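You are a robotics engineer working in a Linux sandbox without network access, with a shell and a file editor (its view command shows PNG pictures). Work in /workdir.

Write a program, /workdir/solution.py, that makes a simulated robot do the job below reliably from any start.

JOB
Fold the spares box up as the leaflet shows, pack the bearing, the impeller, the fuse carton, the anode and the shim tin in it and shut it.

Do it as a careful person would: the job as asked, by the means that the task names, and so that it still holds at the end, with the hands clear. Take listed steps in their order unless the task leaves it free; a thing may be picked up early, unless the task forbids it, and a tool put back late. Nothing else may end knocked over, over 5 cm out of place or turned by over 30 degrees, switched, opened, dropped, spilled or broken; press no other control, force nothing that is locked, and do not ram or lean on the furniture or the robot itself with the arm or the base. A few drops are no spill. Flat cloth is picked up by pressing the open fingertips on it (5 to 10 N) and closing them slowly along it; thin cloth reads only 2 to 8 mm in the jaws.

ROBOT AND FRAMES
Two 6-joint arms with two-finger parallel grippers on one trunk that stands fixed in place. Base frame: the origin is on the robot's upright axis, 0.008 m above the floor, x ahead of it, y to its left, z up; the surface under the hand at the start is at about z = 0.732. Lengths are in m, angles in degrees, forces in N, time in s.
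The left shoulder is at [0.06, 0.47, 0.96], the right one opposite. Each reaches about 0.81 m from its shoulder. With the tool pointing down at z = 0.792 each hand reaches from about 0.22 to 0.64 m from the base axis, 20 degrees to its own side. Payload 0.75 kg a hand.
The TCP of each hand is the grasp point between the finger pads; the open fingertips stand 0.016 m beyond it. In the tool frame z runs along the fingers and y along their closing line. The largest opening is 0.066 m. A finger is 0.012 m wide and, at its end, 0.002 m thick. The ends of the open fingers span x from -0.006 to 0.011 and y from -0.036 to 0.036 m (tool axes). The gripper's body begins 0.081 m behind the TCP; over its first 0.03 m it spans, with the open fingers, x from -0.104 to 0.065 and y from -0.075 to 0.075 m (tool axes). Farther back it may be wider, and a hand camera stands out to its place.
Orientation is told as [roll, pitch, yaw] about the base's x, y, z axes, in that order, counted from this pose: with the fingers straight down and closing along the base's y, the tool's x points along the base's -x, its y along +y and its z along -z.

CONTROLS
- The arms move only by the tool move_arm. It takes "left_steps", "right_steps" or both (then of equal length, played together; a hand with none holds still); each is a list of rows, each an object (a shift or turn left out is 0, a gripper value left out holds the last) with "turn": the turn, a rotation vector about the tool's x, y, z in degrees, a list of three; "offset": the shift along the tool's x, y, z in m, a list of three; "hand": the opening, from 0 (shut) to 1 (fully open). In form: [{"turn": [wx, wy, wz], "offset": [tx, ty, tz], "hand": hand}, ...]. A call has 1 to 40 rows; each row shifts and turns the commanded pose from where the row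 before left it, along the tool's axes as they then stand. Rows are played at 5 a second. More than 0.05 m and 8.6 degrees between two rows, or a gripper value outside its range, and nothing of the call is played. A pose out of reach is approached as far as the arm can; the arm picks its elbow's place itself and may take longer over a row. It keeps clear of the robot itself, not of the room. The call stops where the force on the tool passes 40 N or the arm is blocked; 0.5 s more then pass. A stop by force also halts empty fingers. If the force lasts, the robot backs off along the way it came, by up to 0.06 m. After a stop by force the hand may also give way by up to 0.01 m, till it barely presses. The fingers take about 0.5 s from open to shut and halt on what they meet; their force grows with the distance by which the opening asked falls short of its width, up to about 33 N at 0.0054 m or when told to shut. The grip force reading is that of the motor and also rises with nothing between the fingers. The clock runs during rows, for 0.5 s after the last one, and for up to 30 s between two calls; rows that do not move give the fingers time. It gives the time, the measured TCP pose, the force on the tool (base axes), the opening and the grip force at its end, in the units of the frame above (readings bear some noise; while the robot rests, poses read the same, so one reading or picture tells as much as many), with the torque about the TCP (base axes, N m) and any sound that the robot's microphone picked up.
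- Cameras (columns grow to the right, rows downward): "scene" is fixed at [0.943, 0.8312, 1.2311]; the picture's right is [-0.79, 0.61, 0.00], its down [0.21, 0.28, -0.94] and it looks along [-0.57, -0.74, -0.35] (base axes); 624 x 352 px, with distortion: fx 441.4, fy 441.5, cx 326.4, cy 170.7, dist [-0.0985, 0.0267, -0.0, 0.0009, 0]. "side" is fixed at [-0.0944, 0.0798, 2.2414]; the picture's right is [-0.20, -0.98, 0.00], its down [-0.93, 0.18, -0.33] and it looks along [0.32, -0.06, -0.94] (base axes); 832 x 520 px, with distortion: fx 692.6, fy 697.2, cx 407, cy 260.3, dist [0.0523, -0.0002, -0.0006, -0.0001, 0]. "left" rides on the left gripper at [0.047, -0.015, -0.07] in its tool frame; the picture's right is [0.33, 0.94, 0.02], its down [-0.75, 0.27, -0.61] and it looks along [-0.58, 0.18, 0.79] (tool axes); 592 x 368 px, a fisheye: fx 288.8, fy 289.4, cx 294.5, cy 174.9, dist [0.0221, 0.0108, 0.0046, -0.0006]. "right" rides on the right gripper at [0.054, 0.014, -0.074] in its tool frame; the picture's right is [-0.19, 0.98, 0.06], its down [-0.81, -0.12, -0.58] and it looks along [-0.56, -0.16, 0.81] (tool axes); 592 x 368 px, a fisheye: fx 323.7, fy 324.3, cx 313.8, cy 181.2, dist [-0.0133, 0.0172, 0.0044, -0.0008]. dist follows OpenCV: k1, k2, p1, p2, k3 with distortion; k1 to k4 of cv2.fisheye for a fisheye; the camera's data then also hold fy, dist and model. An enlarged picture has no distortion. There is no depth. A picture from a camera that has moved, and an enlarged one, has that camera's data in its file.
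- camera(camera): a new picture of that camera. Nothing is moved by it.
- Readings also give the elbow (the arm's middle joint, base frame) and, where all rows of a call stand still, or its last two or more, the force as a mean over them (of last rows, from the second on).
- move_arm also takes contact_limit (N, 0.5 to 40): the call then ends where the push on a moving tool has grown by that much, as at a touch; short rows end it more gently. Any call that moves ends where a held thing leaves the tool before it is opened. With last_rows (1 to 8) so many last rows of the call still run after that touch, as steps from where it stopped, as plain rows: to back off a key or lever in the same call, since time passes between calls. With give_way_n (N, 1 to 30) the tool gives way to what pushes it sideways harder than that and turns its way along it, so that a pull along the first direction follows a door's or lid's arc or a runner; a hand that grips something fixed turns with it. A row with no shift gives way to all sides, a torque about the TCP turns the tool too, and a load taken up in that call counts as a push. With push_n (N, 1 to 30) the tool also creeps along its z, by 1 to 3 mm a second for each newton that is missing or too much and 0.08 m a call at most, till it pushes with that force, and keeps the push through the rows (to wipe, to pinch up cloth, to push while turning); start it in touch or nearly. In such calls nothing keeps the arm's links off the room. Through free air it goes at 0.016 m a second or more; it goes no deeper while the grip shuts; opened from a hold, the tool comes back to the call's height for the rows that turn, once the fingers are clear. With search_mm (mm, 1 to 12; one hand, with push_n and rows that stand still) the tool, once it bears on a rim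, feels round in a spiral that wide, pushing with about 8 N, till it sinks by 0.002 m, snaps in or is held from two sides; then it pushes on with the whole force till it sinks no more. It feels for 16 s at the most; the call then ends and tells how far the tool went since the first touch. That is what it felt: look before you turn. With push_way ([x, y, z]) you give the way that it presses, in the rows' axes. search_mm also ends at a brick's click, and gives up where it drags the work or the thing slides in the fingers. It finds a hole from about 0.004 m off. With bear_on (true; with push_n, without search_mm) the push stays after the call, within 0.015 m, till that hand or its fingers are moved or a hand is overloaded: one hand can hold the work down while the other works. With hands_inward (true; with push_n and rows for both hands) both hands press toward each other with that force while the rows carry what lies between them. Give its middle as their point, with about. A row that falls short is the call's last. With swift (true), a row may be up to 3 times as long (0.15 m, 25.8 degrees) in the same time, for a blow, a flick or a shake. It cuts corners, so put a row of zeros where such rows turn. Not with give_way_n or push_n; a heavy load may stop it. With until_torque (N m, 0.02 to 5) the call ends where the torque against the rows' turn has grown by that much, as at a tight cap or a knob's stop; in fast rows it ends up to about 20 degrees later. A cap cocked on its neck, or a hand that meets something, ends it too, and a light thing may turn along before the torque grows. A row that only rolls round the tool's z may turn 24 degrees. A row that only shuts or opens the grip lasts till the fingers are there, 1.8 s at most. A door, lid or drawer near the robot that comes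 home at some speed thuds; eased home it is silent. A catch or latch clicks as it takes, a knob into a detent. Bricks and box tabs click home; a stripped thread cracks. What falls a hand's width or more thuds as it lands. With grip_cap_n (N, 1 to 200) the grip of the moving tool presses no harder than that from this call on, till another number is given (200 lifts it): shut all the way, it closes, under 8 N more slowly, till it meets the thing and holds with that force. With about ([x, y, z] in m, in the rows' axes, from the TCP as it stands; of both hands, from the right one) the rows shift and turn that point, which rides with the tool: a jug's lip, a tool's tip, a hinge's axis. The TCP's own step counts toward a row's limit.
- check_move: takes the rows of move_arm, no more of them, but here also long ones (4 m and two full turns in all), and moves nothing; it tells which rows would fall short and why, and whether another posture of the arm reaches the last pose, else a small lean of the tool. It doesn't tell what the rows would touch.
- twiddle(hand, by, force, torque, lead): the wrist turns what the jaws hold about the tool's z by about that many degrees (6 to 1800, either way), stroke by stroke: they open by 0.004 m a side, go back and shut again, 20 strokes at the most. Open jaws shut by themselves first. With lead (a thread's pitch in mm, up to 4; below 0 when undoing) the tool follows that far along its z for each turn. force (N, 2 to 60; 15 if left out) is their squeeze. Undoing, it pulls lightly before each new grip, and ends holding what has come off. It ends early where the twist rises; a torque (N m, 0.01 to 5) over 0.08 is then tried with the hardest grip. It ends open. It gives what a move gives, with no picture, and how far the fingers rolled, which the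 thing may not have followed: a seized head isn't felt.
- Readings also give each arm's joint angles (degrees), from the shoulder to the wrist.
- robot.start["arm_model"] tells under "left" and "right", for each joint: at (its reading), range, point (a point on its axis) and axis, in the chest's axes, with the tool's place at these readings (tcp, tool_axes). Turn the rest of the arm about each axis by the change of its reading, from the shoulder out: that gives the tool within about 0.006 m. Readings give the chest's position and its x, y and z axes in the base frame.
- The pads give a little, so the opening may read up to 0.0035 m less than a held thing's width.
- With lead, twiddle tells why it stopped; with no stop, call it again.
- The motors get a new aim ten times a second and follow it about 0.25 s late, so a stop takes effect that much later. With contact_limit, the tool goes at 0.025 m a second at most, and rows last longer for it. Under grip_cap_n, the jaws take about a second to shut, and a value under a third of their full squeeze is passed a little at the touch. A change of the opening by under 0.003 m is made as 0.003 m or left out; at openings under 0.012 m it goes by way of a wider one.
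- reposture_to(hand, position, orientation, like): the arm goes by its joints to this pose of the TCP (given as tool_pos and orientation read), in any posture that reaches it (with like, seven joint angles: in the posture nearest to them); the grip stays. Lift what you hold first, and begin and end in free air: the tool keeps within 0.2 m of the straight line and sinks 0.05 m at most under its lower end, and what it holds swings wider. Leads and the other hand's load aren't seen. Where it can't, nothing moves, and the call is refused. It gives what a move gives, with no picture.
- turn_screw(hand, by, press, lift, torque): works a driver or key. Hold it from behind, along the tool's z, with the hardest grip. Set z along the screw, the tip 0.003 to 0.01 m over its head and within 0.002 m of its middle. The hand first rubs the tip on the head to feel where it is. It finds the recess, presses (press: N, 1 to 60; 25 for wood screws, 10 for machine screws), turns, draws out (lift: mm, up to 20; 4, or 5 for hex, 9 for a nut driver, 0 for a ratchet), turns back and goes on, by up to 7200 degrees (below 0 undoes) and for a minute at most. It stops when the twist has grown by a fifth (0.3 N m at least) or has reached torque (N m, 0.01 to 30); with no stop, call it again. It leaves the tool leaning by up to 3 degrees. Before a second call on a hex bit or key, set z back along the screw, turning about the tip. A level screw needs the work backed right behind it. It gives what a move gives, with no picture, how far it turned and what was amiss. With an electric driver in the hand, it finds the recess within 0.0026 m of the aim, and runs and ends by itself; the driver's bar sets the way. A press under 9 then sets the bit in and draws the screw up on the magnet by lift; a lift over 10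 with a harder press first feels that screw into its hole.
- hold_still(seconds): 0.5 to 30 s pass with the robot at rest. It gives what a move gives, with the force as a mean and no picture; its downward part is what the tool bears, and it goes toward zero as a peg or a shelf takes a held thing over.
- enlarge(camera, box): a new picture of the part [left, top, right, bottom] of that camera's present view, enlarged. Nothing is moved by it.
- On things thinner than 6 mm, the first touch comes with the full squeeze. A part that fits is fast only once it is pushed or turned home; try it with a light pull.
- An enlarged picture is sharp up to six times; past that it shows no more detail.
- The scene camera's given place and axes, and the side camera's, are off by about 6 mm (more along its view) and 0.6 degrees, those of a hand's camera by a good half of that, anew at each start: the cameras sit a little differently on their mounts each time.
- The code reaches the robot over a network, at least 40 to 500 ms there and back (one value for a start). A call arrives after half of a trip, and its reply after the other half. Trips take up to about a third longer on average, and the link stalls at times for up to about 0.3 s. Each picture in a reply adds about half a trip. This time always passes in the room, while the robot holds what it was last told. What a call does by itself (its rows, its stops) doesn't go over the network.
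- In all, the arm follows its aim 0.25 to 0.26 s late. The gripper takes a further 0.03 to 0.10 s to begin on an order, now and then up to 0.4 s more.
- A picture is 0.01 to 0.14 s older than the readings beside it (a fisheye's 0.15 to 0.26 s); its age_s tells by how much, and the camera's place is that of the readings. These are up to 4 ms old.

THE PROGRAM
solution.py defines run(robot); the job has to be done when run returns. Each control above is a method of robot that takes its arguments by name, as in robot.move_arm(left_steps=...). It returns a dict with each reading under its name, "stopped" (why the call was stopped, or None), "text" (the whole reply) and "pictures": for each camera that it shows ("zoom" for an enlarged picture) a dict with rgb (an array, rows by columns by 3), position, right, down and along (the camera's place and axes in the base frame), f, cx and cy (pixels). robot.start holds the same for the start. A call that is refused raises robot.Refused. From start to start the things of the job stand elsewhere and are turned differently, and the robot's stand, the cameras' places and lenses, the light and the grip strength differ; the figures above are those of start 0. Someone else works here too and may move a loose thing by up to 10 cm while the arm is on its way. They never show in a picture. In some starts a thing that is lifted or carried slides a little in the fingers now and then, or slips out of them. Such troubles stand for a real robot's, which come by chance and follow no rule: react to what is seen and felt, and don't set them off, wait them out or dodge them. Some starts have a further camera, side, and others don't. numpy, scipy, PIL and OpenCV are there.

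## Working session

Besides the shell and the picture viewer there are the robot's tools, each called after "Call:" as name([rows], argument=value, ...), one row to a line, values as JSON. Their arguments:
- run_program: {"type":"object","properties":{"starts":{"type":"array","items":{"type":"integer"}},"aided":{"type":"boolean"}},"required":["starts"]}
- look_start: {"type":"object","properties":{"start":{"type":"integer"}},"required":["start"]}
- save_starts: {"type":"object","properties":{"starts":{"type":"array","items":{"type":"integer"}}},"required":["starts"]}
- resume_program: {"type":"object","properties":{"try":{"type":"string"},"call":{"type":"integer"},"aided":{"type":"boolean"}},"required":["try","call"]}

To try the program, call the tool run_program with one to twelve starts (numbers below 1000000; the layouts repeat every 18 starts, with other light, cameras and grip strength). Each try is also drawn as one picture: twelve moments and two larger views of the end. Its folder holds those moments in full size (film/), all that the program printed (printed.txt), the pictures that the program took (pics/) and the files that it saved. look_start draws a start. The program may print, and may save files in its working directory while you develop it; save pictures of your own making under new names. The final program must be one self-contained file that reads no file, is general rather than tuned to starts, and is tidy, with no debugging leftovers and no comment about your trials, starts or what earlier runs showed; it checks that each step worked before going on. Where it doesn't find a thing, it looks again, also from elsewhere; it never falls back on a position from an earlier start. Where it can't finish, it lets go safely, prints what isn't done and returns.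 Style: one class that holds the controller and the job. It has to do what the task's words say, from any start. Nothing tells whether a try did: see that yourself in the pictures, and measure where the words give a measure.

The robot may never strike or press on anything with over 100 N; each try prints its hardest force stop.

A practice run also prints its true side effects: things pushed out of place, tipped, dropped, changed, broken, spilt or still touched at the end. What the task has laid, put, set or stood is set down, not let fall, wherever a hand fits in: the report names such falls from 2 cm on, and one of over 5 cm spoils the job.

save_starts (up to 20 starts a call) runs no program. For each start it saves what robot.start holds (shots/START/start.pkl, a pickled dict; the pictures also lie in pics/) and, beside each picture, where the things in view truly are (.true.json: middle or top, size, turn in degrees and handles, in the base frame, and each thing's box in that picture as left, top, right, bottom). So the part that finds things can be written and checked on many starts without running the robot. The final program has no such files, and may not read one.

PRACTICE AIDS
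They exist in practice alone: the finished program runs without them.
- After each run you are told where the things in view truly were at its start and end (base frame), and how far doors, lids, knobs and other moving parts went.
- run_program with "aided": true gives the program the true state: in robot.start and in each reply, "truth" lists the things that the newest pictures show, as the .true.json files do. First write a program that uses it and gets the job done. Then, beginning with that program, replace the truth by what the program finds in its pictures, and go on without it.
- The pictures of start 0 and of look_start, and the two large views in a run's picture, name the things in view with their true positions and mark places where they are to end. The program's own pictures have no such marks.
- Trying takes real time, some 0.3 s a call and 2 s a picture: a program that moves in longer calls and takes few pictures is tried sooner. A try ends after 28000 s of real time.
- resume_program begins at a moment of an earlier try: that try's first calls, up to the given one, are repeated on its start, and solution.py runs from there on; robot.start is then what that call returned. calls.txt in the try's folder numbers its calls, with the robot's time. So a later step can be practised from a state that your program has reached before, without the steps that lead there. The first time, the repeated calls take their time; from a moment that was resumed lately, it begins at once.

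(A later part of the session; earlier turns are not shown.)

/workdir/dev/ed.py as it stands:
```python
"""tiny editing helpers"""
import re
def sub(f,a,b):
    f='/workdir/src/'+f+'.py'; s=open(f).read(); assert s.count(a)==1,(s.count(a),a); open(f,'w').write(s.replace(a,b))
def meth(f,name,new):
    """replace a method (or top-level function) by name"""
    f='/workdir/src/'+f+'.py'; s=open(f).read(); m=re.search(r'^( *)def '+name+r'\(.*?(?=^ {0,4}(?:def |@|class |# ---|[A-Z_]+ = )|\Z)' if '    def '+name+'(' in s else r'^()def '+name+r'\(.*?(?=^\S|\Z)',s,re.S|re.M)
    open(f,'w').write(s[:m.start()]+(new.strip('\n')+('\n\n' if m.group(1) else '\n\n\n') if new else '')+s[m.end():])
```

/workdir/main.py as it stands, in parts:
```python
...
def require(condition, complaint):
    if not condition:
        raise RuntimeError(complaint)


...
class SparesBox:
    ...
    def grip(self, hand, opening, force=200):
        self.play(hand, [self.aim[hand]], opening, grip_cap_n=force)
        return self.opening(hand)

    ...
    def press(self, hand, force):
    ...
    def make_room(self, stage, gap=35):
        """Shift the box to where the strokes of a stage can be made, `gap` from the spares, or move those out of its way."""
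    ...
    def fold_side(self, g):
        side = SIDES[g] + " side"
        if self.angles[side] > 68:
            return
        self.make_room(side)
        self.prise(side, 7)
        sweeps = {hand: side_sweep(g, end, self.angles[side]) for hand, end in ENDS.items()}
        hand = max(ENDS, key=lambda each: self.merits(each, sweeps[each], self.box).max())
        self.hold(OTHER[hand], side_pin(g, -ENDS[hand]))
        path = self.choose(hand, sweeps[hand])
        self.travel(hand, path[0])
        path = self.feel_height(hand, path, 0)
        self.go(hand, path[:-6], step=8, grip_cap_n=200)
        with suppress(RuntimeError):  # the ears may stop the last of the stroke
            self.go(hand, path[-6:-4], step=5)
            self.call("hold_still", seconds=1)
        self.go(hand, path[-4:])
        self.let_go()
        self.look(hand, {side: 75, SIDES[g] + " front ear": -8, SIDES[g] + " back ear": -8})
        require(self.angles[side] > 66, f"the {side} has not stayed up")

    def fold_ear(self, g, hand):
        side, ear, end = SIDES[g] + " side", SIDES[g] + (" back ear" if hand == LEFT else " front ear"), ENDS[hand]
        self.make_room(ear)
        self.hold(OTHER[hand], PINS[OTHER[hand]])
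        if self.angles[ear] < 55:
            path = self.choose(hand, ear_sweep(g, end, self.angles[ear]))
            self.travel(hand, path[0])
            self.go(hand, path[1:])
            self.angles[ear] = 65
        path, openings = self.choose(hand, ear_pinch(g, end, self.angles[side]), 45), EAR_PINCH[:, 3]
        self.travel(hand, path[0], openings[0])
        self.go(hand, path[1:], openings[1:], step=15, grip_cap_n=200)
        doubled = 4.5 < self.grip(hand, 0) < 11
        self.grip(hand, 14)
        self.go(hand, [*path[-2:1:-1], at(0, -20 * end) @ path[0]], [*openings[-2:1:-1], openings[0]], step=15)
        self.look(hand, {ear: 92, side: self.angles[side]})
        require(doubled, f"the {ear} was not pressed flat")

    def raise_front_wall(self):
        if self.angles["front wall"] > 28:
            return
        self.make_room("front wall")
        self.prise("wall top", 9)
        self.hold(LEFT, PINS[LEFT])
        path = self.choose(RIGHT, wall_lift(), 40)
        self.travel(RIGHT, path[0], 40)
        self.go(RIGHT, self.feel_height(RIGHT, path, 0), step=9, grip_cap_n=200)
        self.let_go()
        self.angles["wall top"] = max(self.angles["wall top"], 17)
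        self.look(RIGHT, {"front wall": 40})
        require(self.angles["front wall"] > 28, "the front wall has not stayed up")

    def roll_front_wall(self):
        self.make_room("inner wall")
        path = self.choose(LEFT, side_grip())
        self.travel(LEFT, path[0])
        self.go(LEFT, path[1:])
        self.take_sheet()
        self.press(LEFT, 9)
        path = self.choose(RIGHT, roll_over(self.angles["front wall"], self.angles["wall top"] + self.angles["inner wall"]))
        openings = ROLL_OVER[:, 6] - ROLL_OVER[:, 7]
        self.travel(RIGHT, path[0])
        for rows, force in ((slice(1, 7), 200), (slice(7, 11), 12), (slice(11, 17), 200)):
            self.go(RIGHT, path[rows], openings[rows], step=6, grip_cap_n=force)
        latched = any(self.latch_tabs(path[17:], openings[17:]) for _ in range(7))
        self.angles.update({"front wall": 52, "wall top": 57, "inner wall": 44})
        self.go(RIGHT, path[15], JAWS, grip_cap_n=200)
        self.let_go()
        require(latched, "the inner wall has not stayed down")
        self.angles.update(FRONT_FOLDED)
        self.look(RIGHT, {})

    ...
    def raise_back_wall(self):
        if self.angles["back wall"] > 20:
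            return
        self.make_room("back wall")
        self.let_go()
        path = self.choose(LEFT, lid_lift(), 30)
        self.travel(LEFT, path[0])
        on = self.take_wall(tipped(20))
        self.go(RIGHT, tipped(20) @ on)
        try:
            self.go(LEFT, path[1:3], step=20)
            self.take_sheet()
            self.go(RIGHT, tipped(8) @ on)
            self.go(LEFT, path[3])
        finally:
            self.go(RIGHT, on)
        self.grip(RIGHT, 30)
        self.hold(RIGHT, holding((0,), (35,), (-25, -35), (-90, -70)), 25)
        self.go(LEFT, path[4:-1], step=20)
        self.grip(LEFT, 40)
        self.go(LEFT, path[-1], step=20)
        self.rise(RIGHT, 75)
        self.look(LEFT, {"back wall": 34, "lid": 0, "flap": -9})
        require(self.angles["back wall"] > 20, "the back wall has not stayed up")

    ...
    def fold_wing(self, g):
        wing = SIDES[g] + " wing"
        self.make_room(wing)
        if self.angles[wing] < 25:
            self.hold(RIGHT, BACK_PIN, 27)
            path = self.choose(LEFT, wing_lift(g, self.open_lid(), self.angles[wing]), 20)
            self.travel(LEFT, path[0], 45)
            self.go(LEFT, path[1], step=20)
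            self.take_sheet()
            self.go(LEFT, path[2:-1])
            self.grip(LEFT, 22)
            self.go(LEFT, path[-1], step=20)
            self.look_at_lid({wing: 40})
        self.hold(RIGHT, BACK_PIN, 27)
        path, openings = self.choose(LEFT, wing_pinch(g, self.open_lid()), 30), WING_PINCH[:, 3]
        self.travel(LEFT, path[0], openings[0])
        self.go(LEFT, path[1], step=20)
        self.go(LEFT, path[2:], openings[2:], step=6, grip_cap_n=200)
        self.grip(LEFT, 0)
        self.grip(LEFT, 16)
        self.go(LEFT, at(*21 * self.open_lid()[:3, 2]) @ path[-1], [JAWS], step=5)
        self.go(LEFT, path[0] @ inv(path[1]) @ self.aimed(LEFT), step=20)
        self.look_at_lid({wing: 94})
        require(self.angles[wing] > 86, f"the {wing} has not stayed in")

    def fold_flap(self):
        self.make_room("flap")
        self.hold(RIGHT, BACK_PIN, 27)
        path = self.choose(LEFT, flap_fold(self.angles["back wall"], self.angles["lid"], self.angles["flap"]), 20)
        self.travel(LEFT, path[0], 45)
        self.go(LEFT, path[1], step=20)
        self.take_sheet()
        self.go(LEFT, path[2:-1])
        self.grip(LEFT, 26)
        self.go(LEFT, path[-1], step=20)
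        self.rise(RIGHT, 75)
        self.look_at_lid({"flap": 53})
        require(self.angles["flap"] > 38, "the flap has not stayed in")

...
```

```bash
cd /workdir && cat src/a_strokes.py
```

```text
# ---------------------------------------------------------------- the strokes
# Each gives its variants as an array (variants, poses, 4, 4) of hand poses in the box frame, the preferred one first.

def variants(stroke, *options):
    return np.array([stroke(*choice) for choice in product(*options)])


def lid_frame(back, lid=0):
    return at(0, 81.7) @ rx(back) @ at(0, 49.2) @ rx(lid) @ at(0, -130.9)


def tipped(angle):
    return at(0, -83, angle * .7) @ rx(angle) @ at(0, 83)


def holding(xs, ys, leans, headings):
    """Both open fingertips come down on the card."""
    return variants(lambda x, y, lean, heading: tool(x, y, [75, 17, 5], 0, lean, heading), xs, ys, leans, headings)


PINS = {LEFT: holding((0, 20, -20), (50,), (28, 38), (90, -90)), RIGHT: holding((0,), (-20,), (-27, -18), (-90,))}
ENDS = {RIGHT: -1, LEFT: 1}  # the end of the box at which each hand works
BACK_PIN = holding((0,), (62,), (-25, -35), (-90, -75))
BACKSTOP = variants(lambda heading: tool(0, [-135, -85], [60, 40], 0, -55, heading), (90, -90))
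LID_PAT = variants(lambda lean, heading: tool(0, -58, [100, 49], 0, lean, heading), (-10, 0), (-90, 90))


def side_pin(g, end):
    return holding((-15 * g, 12 - 13 * g), (55 * end,), (30 * end, 40 * end), (-90, 90))


def wall_grip(leans=(0,), headings=(0, 180)):
    """The fingers come down on both faces of the finished front wall."""
    return variants(lambda lean, x, heading: tool(x, -78.4, [75, 22], 0, lean, heading), leans, (0, -30, 30), headings)


STRADDLE_REACH = {"far side": 49, "near side": 49, "wall top": 54.6}


def straddle(panel):
    """One fingertip pins the card inside a crease, and the other lifts the panel by its edge."""
    inside = 62 - STRADDLE_REACH[panel]
    return variants(lambda along, g: CREASE[panel] @ tool(-inside, along, 4, [0, 3, -38], 0, 90 * g, 33 * g),
                    (0, -20, 20) if panel == "wall top" else (0, -30, 30, -60, 60), SIDES)


def straddle_stroke(panel, upright, roll):
    """Poses and openings of a whole straddle; it starts rolled so that the outer fingertip lies below the card's face."""
    reach, local = STRADDLE_REACH[panel], FROM_CREASE[panel] @ upright
    g, pinned = np.sign(local[1, 0]), 59.5 - reach
    up, down = np.r_[roll + np.arange(4), np.linspace(5, 37, 7)], np.linspace(32, 5, 5)
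    spans = np.sqrt(reach ** 2 - (2 + pinned * sin(up)) ** 2) + pinned * cos(up)
    spans = np.r_[[JAWS] * 3, spans, np.linspace(spans[-1] + 4, JAWS, 5)]
    inside = pinned + np.r_[[3] * 3, 4, 3, 2, 1, 1 + .15 * up[4:], .1 * down]
    z = np.r_[60, 14, [4] * 5, [3] * 12]
    poses = CREASE[panel] @ tool(-inside, local[1, 3], z, -np.r_[[roll] * 3, up, down], 0, 90 * g, g * spans / 2)
    return poses, spans - np.r_[[0] * 3, 5, [8] * 10, [0] * 5]


def side_sweep(g, end, start=15):
    """The outer finger takes a side by its raised edge, near that end, and folds it well past upright."""
    up, over = np.linspace(min(start, 70), 90, 6), np.array([110, 130, 150, 166, 140, 110, 80])
    outward = np.r_[[49 * cos(start) + 6] * 4, 37 * cos(up) - 3, 36 * cos(over) - 3 * sin(over), 18]
    z = np.r_[70, 14, 2, 1.5, np.maximum(49 * sin(up) - 15, 1.5), 36 * sin(over) + 4, 70]
    return variants(lambda lean, y, heading: tool(g * (96.6 + outward), end * y, z, 3 * g, end * lean, heading,
                                                  -33 * g * sin(heading)), (12, 24), (35, 58), (90 * end,))


def ear_sweep(g, end, start=0):
    """The outer finger swings an ear in; `end` is -1 at the front, where the sides still lean out, and 1 at the back."""
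    first = min(start, 0) - 25
    a = np.r_[first, np.linspace(first, 130 + 10 * end, 12), 105, 85, 60, 60]
    x, y = g * (100 - 45 * sin(a) - .4 * (end < 0) * a.clip(-25, 0)), end * (78 + 45 * cos(a))
    z = np.r_[80, 20 + (end < 0) * (13 * sin(a[1:-1].clip(0)) - 7), 80]
    return variants(lambda inward, lean: tool(x, y, z, -g * inward, end * lean + 4, 90 * end, -33 * g * end),
                    (0, 7), (16, 28))


EAR_PINCH = np.array([(36, 118, 75, 54), (36, 118, 22, 54), (36, 70, 22, 54), (33, 58, 22, 44), (28, 48, 22, 36),
                      (21, 42, 22, 27), (14, 39, 22, 19), (8, 38, 22, 13), (1.5, 38, 22, 3)])


def ear_pinch(g, end, side=85):
    """The inner finger takes an ear on round, till the jaws press it flat against its side."""
    inside, y, z, opening = EAR_PINCH.T
    x = g * (96.6 + 24 * cos(side) * inside / inside[0] - inside + opening / 2)
    return variants(lambda lean, heading: tool(x, end * y, z, 0, end * lean, end * heading), (20, 32), (90, -90))


def wall_lift():
    """Both fingertips slide under the raised front edge and stand the front wall up."""
    a = np.r_[0, 5, 10, 15, 22, np.arange(30, 106, 15), 85, 65, 45, 30]
    radius = np.interp(a, [0, 15, 45], [94, 90, 85])
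    y, z = np.r_[[-203] * 4, -86 - radius * cos(a), -185], np.r_[50, 12, 3, 2.5, np.maximum(radius * sin(a), 2), 110]
    return variants(lambda lean, heading: tool(0, y, z, 0, lean, heading), (-20, -28), (-90, 90))


def side_grip(leans=(38, 46), ys=(25, 45), sides=(1,)):
    return variants(lambda lean, y, heading, g: tool(g * np.array([106, 106, 97]), y, [90, 50, 28], 0, lean, heading),
                    leans, ys, (-90, 90), sides)


# Place of the pushing fingertip, leans, heading, opening, and by how much the jaws squeeze.
ROLL_OVER = np.array([
    (-55, -200, 115, 0, -16, -78, 66, 0), (-55, -185, 42, 0, -16, -78, 66, 0), (-55, -122, 48, -3, -13, -78, 66, 0),
    (-56, -98, 68, -9, -7, -78, 66, 0),
    (-58, -66, 77, -16, 1, -78, 66, 0), (-62, -51, 70, -22, 8, -78, 66, 0), (-60, -40, 56, -22, 8, -78, 66, 0),
    (-57, -40, 56, -24, 8, -78, 55, 2), (-55, -40, 56, -24, 8, -78, 44, 5), (-55, -39, 56, -24, 8, -78, 44, 5),
    (-55, -38, 38, -20, 8, -78, 44, 3), (-55, -44, 25, -20, 8, -78, 46, 0), (-55, -44, 25, -6, 0, -78, 66, 0),
    (-55, -44, 25, -4, -2, -52, 66, 0), (-55, -44, 24, -2, -4, -26, 66, 0), (-55, -45, 22, 0, -6, 0, 66, 0),
    (-55, -47, 19, 0, -6, 0, 39, 0), (-54, -54, 13, 0, 2, 0, 33, 0), (-53, -58, 10, 0, 12, 0, 30, 0),
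    (-52, -63, 10, 0, 12, 0, 24, 24), (-52, -72, 10, 0, 12, 0, 16, 16), (-52, -78, 10, 0, 3, 0, 9, 9)])


def roll_over(start=40, bend=15):
    """One finger rolls the front wall over while the other draws the near side upright; then both pinch it.

    The more the wall top is bent already, the lower the finger keeps, so that it stays behind the inner wall's edge.
    An inner wall that already lies over like a roof is drawn along from above.
    """
    x, y, z, lean_x, lean_y, heading, opening, _ = ROLL_OVER.T.copy()
    wall, lever = np.array([np.clip(start, 20, 42), 65, 90, 90]), np.array([12, 22, 32, 38])
    top = wall + np.r_[[bend + 15] * 3, bend / 2 + 48]
    y[2:6], z[2:6] = -81.8 - 49 * cos(wall) - lever * cos(top), 49 * sin(wall) + lever * sin(top)
    if bend > 75:
        y[:6], z[:6] = (-85, -80, -72, -58, -46, -42), (115, 75, 54, 52, 52, 54)
    return tool(x, y, z, lean_x, lean_y, heading, opening / 2)[None]


def lid_lift():
    """The jaws take the flap of the tipped box and swing the lid and the back wall upright."""
    def stroke(lean):
        back = np.array([10, 22, 36, 50, 64, 78, 91, 75, 58, 42, 42])
        lid = np.array([26, 12, 10, 9, 9, 9, 9, 6, 3, 0, 0])
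        y = np.array([294, 299, 300, 300, 300, 300, 300, 298, 296, 294, 350])
        taken = at(0, -6, -2) @ tipped(19) @ lid_frame(-2, -1) @ tool(0, [380, 350, 294], [60, 0, 0], 0, 94)
        return np.concatenate([taken, lid_frame(back, lid) @ tool(0, y, 0, 0, 90 + lean * back / 90)])
    return variants(stroke, (22, 32, 42))


def wing_frame(g, lid, angle):
    return lid @ at(92 * g) @ ry(-g * np.asarray(angle))


def wing_lift(g, lid, start=0):
    """From the flap's side the jaws take a wing by its faces and break its crease."""
    angles, y = [start, start, 25, 40, 60, 75, 88, 70, 48, 48], np.r_[345, [251] * 8, 345]
    return variants(lambda splay, heading: wing_frame(g, lid, angles) @ at(27 * g, y) @ rz(-g * splay)
                    @ tool(0, 0, 0, 0, 90, heading), (8, 0, 20), (90 + 90 * g, 90 - 90 * g))


WING_PINCH = np.array([(45, 345, 10, 24), (45, 246, 10, 24), (26, 246, 14, 28), (14, 246, 21, 35), (0, 246, 25, 38),
                       (-14, 246, 25, 36), (-25, 246, 21, 29), (-32, 246, 15, 21), (-34, 246, 8, 13),
                       (-30, 246, 1.5, 3)])


def wing_pinch(g, lid):
    """The upper finger takes a wing on over, till the jaws press it flat against the lid."""
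    outward, y, above, opening = WING_PINCH.T
    return variants(lambda splay, heading: lid @ at(g * (92 + outward), y, above - opening / 2) @ rz(splay)
                    @ tool(0, 0, 0, 0, 90, heading), (0, -12, 12), (0, 180))


def flap_fold(back, lid, start):
    """The jaws take the flap by its faces and turn it in, letting the lid sink meanwhile."""
    angles = np.array([start, start, 25, 40, 60, 80, 95, 108, 85, 55, 55])
    sunk = np.array([0, 0, .1, .2, .3, .4, .45, .5, .3, 0, 0])
    frames = lid_frame(back * (1 - sunk), lid) @ at(0, 283.8) @ rx(angles)
    return variants(lambda x, heading: frames @ tool(x, np.r_[65, [14] * 9, 65], 0, 0, 90, heading), (0, 30, -30), (0, 180))


# Angles of back wall and lid, how far from its crease the upper finger pushes the lid, and the hand's lean.
LID_PUSH = np.array([(15, 0, 200, 72), (17, 0, 140, 72), (30, 0, 135, 76), (50, 2, 115, 70), (70, 4, 90, 62),
                     (90, 6, 62, 55), (92, 25, 57, 53), (92, 45, 55, 50), (92, 62, 56, 37)])


def lid_push():
    """The upper finger raises the lid and tips it over the box; the lower one ends behind the back wall."""
    back, lid, lever, lean = LID_PUSH.T
    tips = (lid_frame(back, lid) @ at(0, 130.9 + lever, -3))[:, :3, 3].T
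    opening = np.interp(back, [30, 70], [0, JAWS])
    return variants(lambda x, heading: at(x) @ tool(*tips, 0, lean, heading, -opening / 2 * cos(heading)),
                    (0, 30, -30), (0, 180))


# Slope of the lid, angle of the flap, the lower finger's place on it, and an allowance for the arm's give.
FLAP_TUCK = np.array([(44, 45, 29, 0), (32, 48, 29, 0), (22, 53, 29, 0), (22, 65, 29, 2), (22, 80, 29, 5), (21, 95, 29, 9),
                      (19, 104, 29, 12), (15, 104, 29, 12), (10.5, 102, 29, 12), (10, 65, 29, 4), (8, 30, 40, 0),
                      (4, 5, 40, 0), (0, -8, 40, 0)])


def flap_tuck():
    """With a fingertip on either side of the flap's crease, the jaws bend it in and take it down behind the front wall.

    The openings are given as well.
    """
    slope, angle, lever, give = FLAP_TUCK.T
    crease = at(0, give) @ lid_frame(88, 92 - slope) @ at(0, 283.8)
    upper, lower = (crease @ at(0, -20, -1.5))[:, :3, 3], (crease @ rx(angle) @ at(0, lever, -1.5))[:, :3, 3]
    openings, lean = norm(upper - lower), -atan2(*(upper - lower).T[:0:-1])
    return variants(lambda heading: tool(*upper.T, 0, lean, heading, openings / 2 * cos(heading)), (0, 180)), openings


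def stages():
    """For each panel in turn, the strokes that fold it: each as the jaws' opening and the variants for either hand."""
    needs, lid = {}, lid_frame(30, 2)
    for g, name in SIDES.items():
        needs[name + " side"] = [(JAWS, dict.fromkeys(HANDS, straddle(name + " side"))),
                                 (JAWS, {hand: side_sweep(g, end) for hand, end in ENDS.items()}),
                                 *[(JAWS, {hand: side_pin(g, end)}) for hand, end in ENDS.items()]]
    needs["near side"].append((JAWS, dict.fromkeys(HANDS, side_grip((20, -20, 35, -35), (45, 0)))))
    for hand, ear in ((RIGHT, " front ear"), (LEFT, " back ear")):
        pin = JAWS, {OTHER[hand]: PINS[OTHER[hand]]}
        for g, name in SIDES.items():
            needs[name + ear] = [(JAWS, {hand: ear_sweep(g, ENDS[hand])}), (45, {hand: ear_pinch(g, ENDS[hand])}), pin]
        if hand == RIGHT:
            needs["front wall"] = [(JAWS, {RIGHT: straddle("wall top")}), (40, {RIGHT: wall_lift()}), pin]
            needs["inner wall"] = [(JAWS, {RIGHT: roll_over()}), (JAWS, {LEFT: side_grip()})]
    needs["back wall"] = [(30, {LEFT: lid_lift()}), (30, {RIGHT: wall_grip()})]
    for g, name in SIDES.items():
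        needs[name + " wing"] = [(20, {LEFT: wing_lift(g, lid)}), (30, {LEFT: wing_pinch(g, lid)}), (JAWS, {RIGHT: BACK_PIN})]
    needs["flap"] = [(20, {LEFT: flap_fold(30, 2, 0)}), (JAWS, {RIGHT: BACK_PIN})]
    needs["lid"] = [(30, {LEFT: lid_push()}), (45, {RIGHT: flap_tuck()[0]}), (JAWS, {RIGHT: BACKSTOP}),
                    *[(50, {hand: variants(lambda x, heading: tool(0, 0, [8, 70], x, 22 * end, heading), (0, -12), (90, -90))})
                      for hand, end in ENDS.items()]]
    return needs


STAGES = stages()


# ---------------------------------------------------------------- the spares

# A way in which a spare may lie: its size, the least turn that leaves it the same to the jaws, and its top face
# as rounded bars (half length, half width, corner radius, direction, tint) painted over each other.
Shape = namedtuple("Shape", "length width height period face")


def discs(*layers):
    return [(radius, radius, radius, 0, tint) for radius, tint in layers]


# Tints as logarithms: brightness, red against green, blue against green.
STEEL, RUBBER, YELLOW, RED, HOLE, GROUND = ((.35, .13, .12), (-.75, .14, .1), (.25, .25, -.55), (-.3, .78, .08),
                                            (-1.4, .15, -.1), (-.1, .06, -.04))
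TINT_WEIGHT = np.array([1, 2.5, 1.5])
# The upright shape comes first. The impeller is taken by the tips of two vanes, since a finger jams between vanes.
SPARES = {"bearing": [Shape(47, 47, 20, 20, discs((23.5, STEEL), (19.5, RUBBER), (13.5, STEEL), (10, RUBBER)))],
          "impeller": [Shape(52, 52, 20, 60, [(26, 2.3, 2, direction, RUBBER) for direction in (30, 90, 150)]
                             + discs((15, RUBBER), (9, YELLOW), (5.5, HOLE)))],
          "fuse carton": [Shape(56, 38, 20, 180, [(28, 19, 1, 0, YELLOW), (23, 13.5, 1, 0, STEEL)]),
                          Shape(56, 38, 20, 180, [(28, 19, 1, 0, YELLOW)]),
                          Shape(56, 20, 38, 180, [(28, 10, 1, 0, YELLOW)])],
          "anode": [Shape(52, 30, 20, 180, [(26, 15, 5, 0, STEEL)] + discs((4, HOLE)))],
          "shim tin": [Shape(44, 44, 20, 20, discs((22, RED)) + [(17.5, 7.5, 1, 0, STEEL)]),
                       Shape(44, 44, 20, 20, discs((22, RED)))]}
SQUEEZE = {"bearing": 25, "impeller": 10, "fuse carton": 5, "anode": 25, "shim tin": 14}
SLOTS = at([50, -50, 50, -50, 0], [35, 35, -32, -32, 1], 1.5)
PITCHES = np.array([0, 12, -12, 24, -24, 35, -35, 45, -45])


def likeness(image, shape, angle, cell, foot):
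    """How well a spare, turned by that angle, matches a map of tints at each of its cells; 1 at best.

    Its darker sides show between its top face and where its foot appears.
    """
    offsets = cell * np.arange(-(42 // cell), 42 // cell + 1)
    points = np.stack(np.broadcast_arrays(offsets, offsets[:, None], 0), -1)
    face, mask = np.zeros(points.shape) + GROUND, np.zeros(points.shape[:2])
    for depth, (length, width, radius, direction, tint) in product(np.linspace(1, 0, 6), shape.face):
        half = np.array([length, width]) - radius
        distance = beyond(apply(rz(-angle - direction), points - depth * foot)[..., :2], -half, half) - radius
        face += np.clip(.5 - distance / 3, 0, 1)[..., None] * (tint - face - (.7 * (depth > 0), 0, 0))
        mask = np.maximum(mask, np.clip(3 - distance / 2, 0, 1))
    mask /= mask.sum()
    face = (face - np.tensordot(mask, face, 2)) * TINT_WEIGHT
    image = cv2.GaussianBlur((image * TINT_WEIGHT).astype("f4"), (0, 0), 1 / cell)
    common = sum(cv2.filter2D(image[..., i], -1, mask * face[..., i]) for i in range(3))
    variance = cv2.filter2D((image ** 2).sum(2), -1, mask) - (cv2.filter2D(image, -1, mask) ** 2).sum(2)
    return 2 * common / (variance + np.sum(mask * (face ** 2).sum(2)))


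def grasp(heading, pitch, roll=0):
    """Hand pose in the frame of a spare, whose origin lies under its middle, with x along its length."""
    return at(z=12) @ rz(heading) @ ry(pitch) @ rx(roll) @ at(z=-7 + np.abs(roll) / 2.5)
```

```bash
cd /workdir && ls runs/083_start114 && grep -n "MARK\|FAIL" runs/083_start114/log.txt | head -30 && awk '$1>=296 && $1<=345' runs/083_start114/log.txt | cut -c1-170
```

```text
calls.txt
end.pkl
film
film.png
log.txt
pics
pics.pkl
printed.txt
s0.pkl
s1.pkl
s2.pkl
s3.pkl
s4.pkl
s5.pkl
s6.pkl
s7.pkl
s8.pkl
s9.pkl
sheet.png
solution.py
49:MARK s0 62 t=192 real=199
107:MARK s1 122 t=349 real=330
129:FAIL 2 stopped in row 10 (right hand): the force on the tool passed its limit at 40 N (the readings are from after the stop); the commanded pose is now the measured one
154:MARK s2 173 t=481 real=435
170:MARK s3 190 t=534 real=486
182:MARK s4 203 t=578 real=536
272:MARK s5 294 t=792 real=727
302:MARK s6 325 t=869 real=823
314:MARK s7 338 t=904 real=851
339:MARK s8 366 t=1000 real=968
353:MARK s9 381 t=1045 real=1037
359:FAIL 10 stopped in row 4 (right hand): the force on the tool passed its limit at 46 N (the readings are from after the stop); the commanded pose is now the measured one
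376:FAIL 10 the card is not in the jaws
392:FAIL 10 the front wall is not in the jaws
404:FAIL 10 the front wall is not in the jaws
416:FAIL 10 the front wall is not in the jaws
417:MARK end 453 t=1368 real=1404
296 l roll_front_wall [97 27 27] w66 N0 P1  @4,4,-2,0
297 l take_sheet/grip [94 26 27] w2 N25 P1 fs89 @1,4,-3,0
298 l roll_front_wall/press [94 26 27] w2 N25 P13  @1,4,-3,0
299 r roll_front_wall/travel [ -88 -204  113] w66 N0 P4  @2,4,-3,0
300 r roll_front_wall [-90 -88  63] w66 N0 P-25 wt21 fw88 @2,4,-3,0
301 r roll_front_wall [-88 -50  47] w66 N0 P3 nfe110 ns82 iw13 wt66 fw91 ffe111 @1,4,-3,-1
302 r roll_front_wall [-77 -43  34] w44 N7 P6 fs91 nfe104 ns92 iw17 wt84 ffe104 @3,4,-3,-1
303 r roll_front_wall [-53 -65  19] w40 N4 P5 nfe90 iw36 wt94 fw88 ns90 ffe90 @3,3,-3,0
304 r roll_front_wall/latch_tabs [-53 -72  14] w30 N3 P2 iw55 fw90 wt98 @3,3,-3,0 stopped in row 4 (right hand): the held thing left the tool; the commanded pose is now t
305 l roll_front_wall/latch_tabs [97 26 26] w2 N25 P11  @3,3,-3,0
306 r roll_front_wall/latch_tabs [-52 -72  15] w30 N4 P2  @3,3,-2,0
307 r roll_front_wall/latch_tabs [-50 -74  15] w25 N22 P4 nfe92 iw67 wt92 ffe92 @6,3,-3,0
308 r roll_front_wall/latch_tabs [-48 -80  18] w13 N21 P19 nfe90 iw98 fw89 wt74 ns88 ffe90 @6,2,-2,1
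309 r latch_tabs/grip [-48 -81  18] w12 N18 P19 iw103 wt71 @6,2,-2,1
310 r latch_tabs/grip [-48 -81  18] w11 N7 P19 iw106 @6,2,-2,1
311 r roll_front_wall/latch_tabs [-48 -80  14] w11 N5 P19  @6,2,-3,1
312 r latch_tabs/grip [-48 -81  14] w30 N0 P19  @6,2,-3,1
313 r latch_tabs/grip [-48 -81  14] w11 N6 P19  @5,1,-2,1
314 r roll_front_wall [-52 -76  26] w66 N0 P17  @5,1,-3,1
315 l let_go/grip [97 25 26] w26 N0 P-0  @5,1,-2,1
316 l let_go/rise [98 19 92] w26 N0 P10  @5,1,-2,1
317 r let_go/rise [-52 -78  82] w66 N0 P15  @5,1,-2,1
318 r travel/anchor [-51 -78  84] w0 N0 P0  @5,1,-2,1
319 r view/travel [ 12  23 157] w66 N0 P-0  @5,1,-2,1
321 r view/travel [-94  14 187] w66 N0 P1  @5,1,-2,1
322 r view/travel [-101    9  192] w66 N0 P1  @5,1,-2,1
324 r view/travel [ -9 -81 118] w66 N0 P5  @5,1,-2,1
325 LOOK q0.93 0s [0 1 0] wt88/70 iw91/106
326 l travel/anchor [97 19 93] w0 N0 P0  @4,3,-2,1
327 l park/travel [169 490 275] w66 N0 P12  @4,3,-2,1
328 r hold/travel [  2 -75 124] w66 N0 P-2  @4,3,-2,1
329 r seat_tabs/hold [ -1 -75  54] w66 N0 P2  @4,3,-2,1
330 r hold/press [ -1 -75  50] w65 N0 P25  @4,3,-2,1
331 r hold/press [ -1 -75  50] w65 N0 P29  @4,3,-3,1
332 r seat_tabs/rise [  0 -74 109] w66 N0 P-1  @4,4,-3,1
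333 r view/travel [ 54  47 153] w66 N0 P5  @4,4,-3,1
335 r view/travel [-104   25  164] w66 N0 P-3  @4,4,-3,1
337 r view/travel [  2 -57 137] w66 N0 P-2  @4,4,-3,1
338 LOOK q0.95 0s [0 2 0] wt88/70 iw91/106
339 r take_wall/travel [ -1 -79  74] w30 N0 P1  @4,3,-3,1
340 r carry/take_wall [  0 -78  23] w30 N0 P1  @4,3,-3,1
341 r take_wall/grip [  0 -79  22] w8 N24 P0 iw109 @4,4,-2,1
342 r make_room/carry [  1 -60  22] w8 N25 P1  @32,17,-3,-20
343 r carry/grip [ -1 -79  21] w50 N0 P0 wt65 iw77 fw87 @2,3,-3,0
344 r carry/rise [  2 -78  74] w50 N0 P-4 iw60 wt52 fw52 ffe86 nfe87 fs83 ns83 @1,1,-3,0
345 r view/travel [ 86  65 165] w66 N0 P-2  @1,1,-3,0
```

```bash
cd /workdir && sed -n 1,140p src/a_head.py
```

```text
"""Fold the spares box, pack the five spares in it and shut it.

Lengths are in mm and angles in degrees, except in the calls to the robot.
Box frame: origin in the middle of the base panel, +X away from the robot, +Y toward the lid.
Hand frame: origin between the fingertips, z toward the wrist, y along the closing line.
"""
from collections import namedtuple
from contextlib import suppress
from itertools import compress, product

import cv2
import numpy as np
from scipy.ndimage import map_coordinates
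from scipy.optimize import least_squares
from scipy.spatial import cKDTree
from scipy.spatial.transform import Rotation

LEFT, RIGHT = HANDS = ("left", "right")
OTHER = {LEFT: RIGHT, RIGHT: LEFT}
SIDES = {1: "far", -1: "near"}


def require(condition, complaint):
    if not condition:
        raise RuntimeError(complaint)


# ---------------------------------------------------------------- geometry

def sin(a):
    return np.sin(np.radians(a))


def cos(a):
    return np.cos(np.radians(a))


def atan2(y, x):
    return np.degrees(np.arctan2(y, x))


def norm(v):
    return np.linalg.norm(v, axis=-1)


def unit(v):
    return v / (norm(v)[..., None] + 1e-12)


def at(x=0, y=0, z=0):
    place = np.stack(np.broadcast_arrays(x, y, z), -1)
    frame = np.zeros(place.shape[:-1] + (4, 4)) + np.eye(4)
    frame[..., :3, 3] = place
    return frame


def turn(axis, angle):
    frame = np.zeros(np.shape(angle) + (4, 4)) + np.eye(4)
    i, j = (axis + 1) % 3, (axis + 2) % 3
    frame[..., i, i] = frame[..., j, j] = cos(angle)
    frame[..., j, i] = sin(angle)
    frame[..., i, j] = -sin(angle)
    return frame


def rx(angle):
    return turn(0, angle)


def ry(angle):
    return turn(1, angle)


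def rz(angle):
    return turn(2, angle)


def inv(frame):
    return np.linalg.inv(frame)


def apply(frame, points):
    """Points (n, 3) of one frame or of many, in the parent frame."""
    return np.asarray(points, float) @ np.swapaxes(frame[..., :3, :3], -1, -2) + frame[..., None, :3, 3]


def from_vector(v):
    frame = at(*v[:3])
    frame[:3, :3] = Rotation.from_rotvec(v[3:], degrees=True).as_matrix()
    return frame


def to_vector(frame):
    spin = Rotation.from_matrix(frame[..., :3, :3]).as_rotvec(degrees=True)
    return np.concatenate([frame[..., :3, 3], spin], -1)


def yaw(frame):
    return atan2(frame[..., 1, 0], frame[..., 0, 0])


def tool(x, y, z, lean_x=0, lean_y=0, heading=0, finger=0):
    """Hand pose with the point `finger` of its closing line at x, y, z and the wrist leaning toward +X, +Y."""
    return at(x, y, z) @ rx(np.negative(lean_y)) @ ry(lean_x) @ rz(heading) @ at(0, np.negative(finger), 0)


def beyond(points, low, high):
    """Signed distance of points from a block."""
    out = np.maximum(low - points, points - high)
    return norm(np.maximum(out, 0)) + np.minimum(out.max(-1), 0)


# ---------------------------------------------------------------- the arms

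SHOULDER = {LEFT: (60, 470, 960), RIGHT: (60, -470, 960)}
UPPER_ARM, FOREARM, WRIST_TO_TCP = (59.55, 0, 300), 300, 199.74
JOINT_SIGN = {LEFT: np.array([-1, 1, 1, -1, 1, -1]), RIGHT: np.ones(6)}
# The lower bounds of elbow and wrist keep the arm off its singular postures.
JOINT_LOW, JOINT_HIGH = np.array([-170, -100, 24, -170, 12, -170]), np.array([170, 64, 162, 170, 123, 170])
TCP_TO_HAND = at(4, 0, 16) @ ry(180)
JAWS = 66
SHOULDER_STIFFNESS = 5200  # N mm a degree
PLATE = np.array([[-400, -700, 0], [170, 700, 833]])  # the robot's own mounting plate
TURRET = 112, 1050  # radius and top of what each arm stands on
HOME = {LEFT: at(300, 400, 1010), RIGHT: at(300, -400, 1010)}
# Balls (x, y, z, radius) round one finger, and round the rest of the hand.
FINGER_BALLS = np.array([(0, 1, 4, 4), (2, 5, 18, 8), (4, 10, 35, 12), (7, 14, 60, 17)])
HAND_BALLS = np.array([(x, y, 101, 9) for x in (-7, 15) for y in (-66, 66)]
                      + [(4, y, 111, 20) for y in (-55, -28, 0, 28, 55)]
                      + [(4, 0, 141, 33), (4, 0, 181, 30), (86, 0, 121, 32), (49, 0, 131, 22)])
FOREARM_BALLS = np.array([(0, 0, z, 33) for z in range(FOREARM, 0, -50)])
LOAD_BALLS = np.array([(x, y, 5, 14) for x in (-16, 16) for y in (-16, 16)])
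TIP_CORNERS = [(-3.5, 34.7 * g, 0) for g in SIDES]  # the corners of the open fingers that stand out in their pictures
FINGER_HULL = np.array([(-5, -1, -1), (6, -1, -1), (-5, 2, -1), (6, 2, -1), (-12, 3, 50), (-12, 25, 50),
                        (24, 3, 50), (24, 25, 50), (-20, 4, 72), (-20, 28, 72), (28, 4, 72), (28, 28, 72)])


def links(hand, q):
    """Frames of the elbow, the wrist and the hand for joint angles (..., 6)."""
    q = np.moveaxis(q, -1, 0)
```

```bash
cd /workdir && cp -r src /tmp/src_083 && cat > /tmp/e1.py <<'EOF'
import sys; sys.path.insert(0,'/workdir/dev')
from ed import *
J='e_job'
sub(J,'''        self.go(LEFT, path[4:-1], step=20)
        self.grip(LEFT, 40)''','''        self.go(LEFT, path[4:9], step=20)
        try:
            self.go(LEFT, path[9], step=20, contact_limit=18)
        except RuntimeError:  # the ears have stopped the wall early, which also ends the other hand's press
            self.press(RIGHT, 25)
        self.go(LEFT, path[10:-1], step=20)
        self.grip(LEFT, 40)''')
sub(J,'''        self.grip(LEFT, 0)
        self.grip(LEFT, 16)''','''        doubled = self.grip(LEFT, 0) > 3.2
        self.grip(LEFT, 16)''')
sub(J,'require(self.angles[wing] > 86,','require(doubled and self.angles[wing] > 86,')
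# loose panels
sub(J,'''        self.make_room(side)
''','''        self.begin(side, SIDES[g] + " front ear", SIDES[g] + " back ear")
''')
sub(J,'''        self.make_room(ear)
''','''        self.begin(ear, *[side] * (hand == RIGHT))
''')
sub(J,'self.make_room("front wall")','self.begin("front wall", "wall top")')
sub(J,'self.make_room("inner wall")','self.begin("inner wall", "front wall", "wall top", "far side", "near side")')
sub(J,'self.make_room("back wall")','self.begin("back wall", "lid", "flap")')
sub(J,'self.make_room(wing)','self.begin(wing, "back wall", "lid")')
sub(J,'self.make_room("flap")','self.begin("flap", "back wall", "lid")')
EOF
python3 /tmp/e1.py; grep -n "loose" src/*.py; grep -n "self.look(hand)\|self.look(LEFT)\|self.look(RIGHT)" src/*.py; grep -n "SHUT\|AJAR\|FRONT_FOLDED" src/a_*.py
```

```text
src/b_motion.py:19:        self.angles, self.loose = dict.fromkeys(PANELS, 0.), []  # fold angles, and the panels that the step may move
src/d_look.py:76:            expected = {name: self.angles[name] for name in self.loose}
src/e_job.py:4:        """Distance of points, or else of the loose spares' middles, from the footprint of the box at these places."""
src/e_job.py:541:        self.loose = panels or []
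src/e_job.py:108:        self.look(hand)
src/e_job.py:127:        self.look(hand)
src/e_job.py:457:        if not self.spot(self.look(hand), name, self.spares[name]):
src/a_head.py:227:FRONT_FOLDED = {"front wall": 89.5, "wall top": 88, "inner wall": 91, "far side": 89, "near side": 89,
src/a_head.py:229:AJAR = {"back wall": 56, "lid": 30}  # where a lid that was brought over springs back to
src/a_head.py:230:SHUT = {"lid": 91, "back wall": 88, "flap": 88}
```

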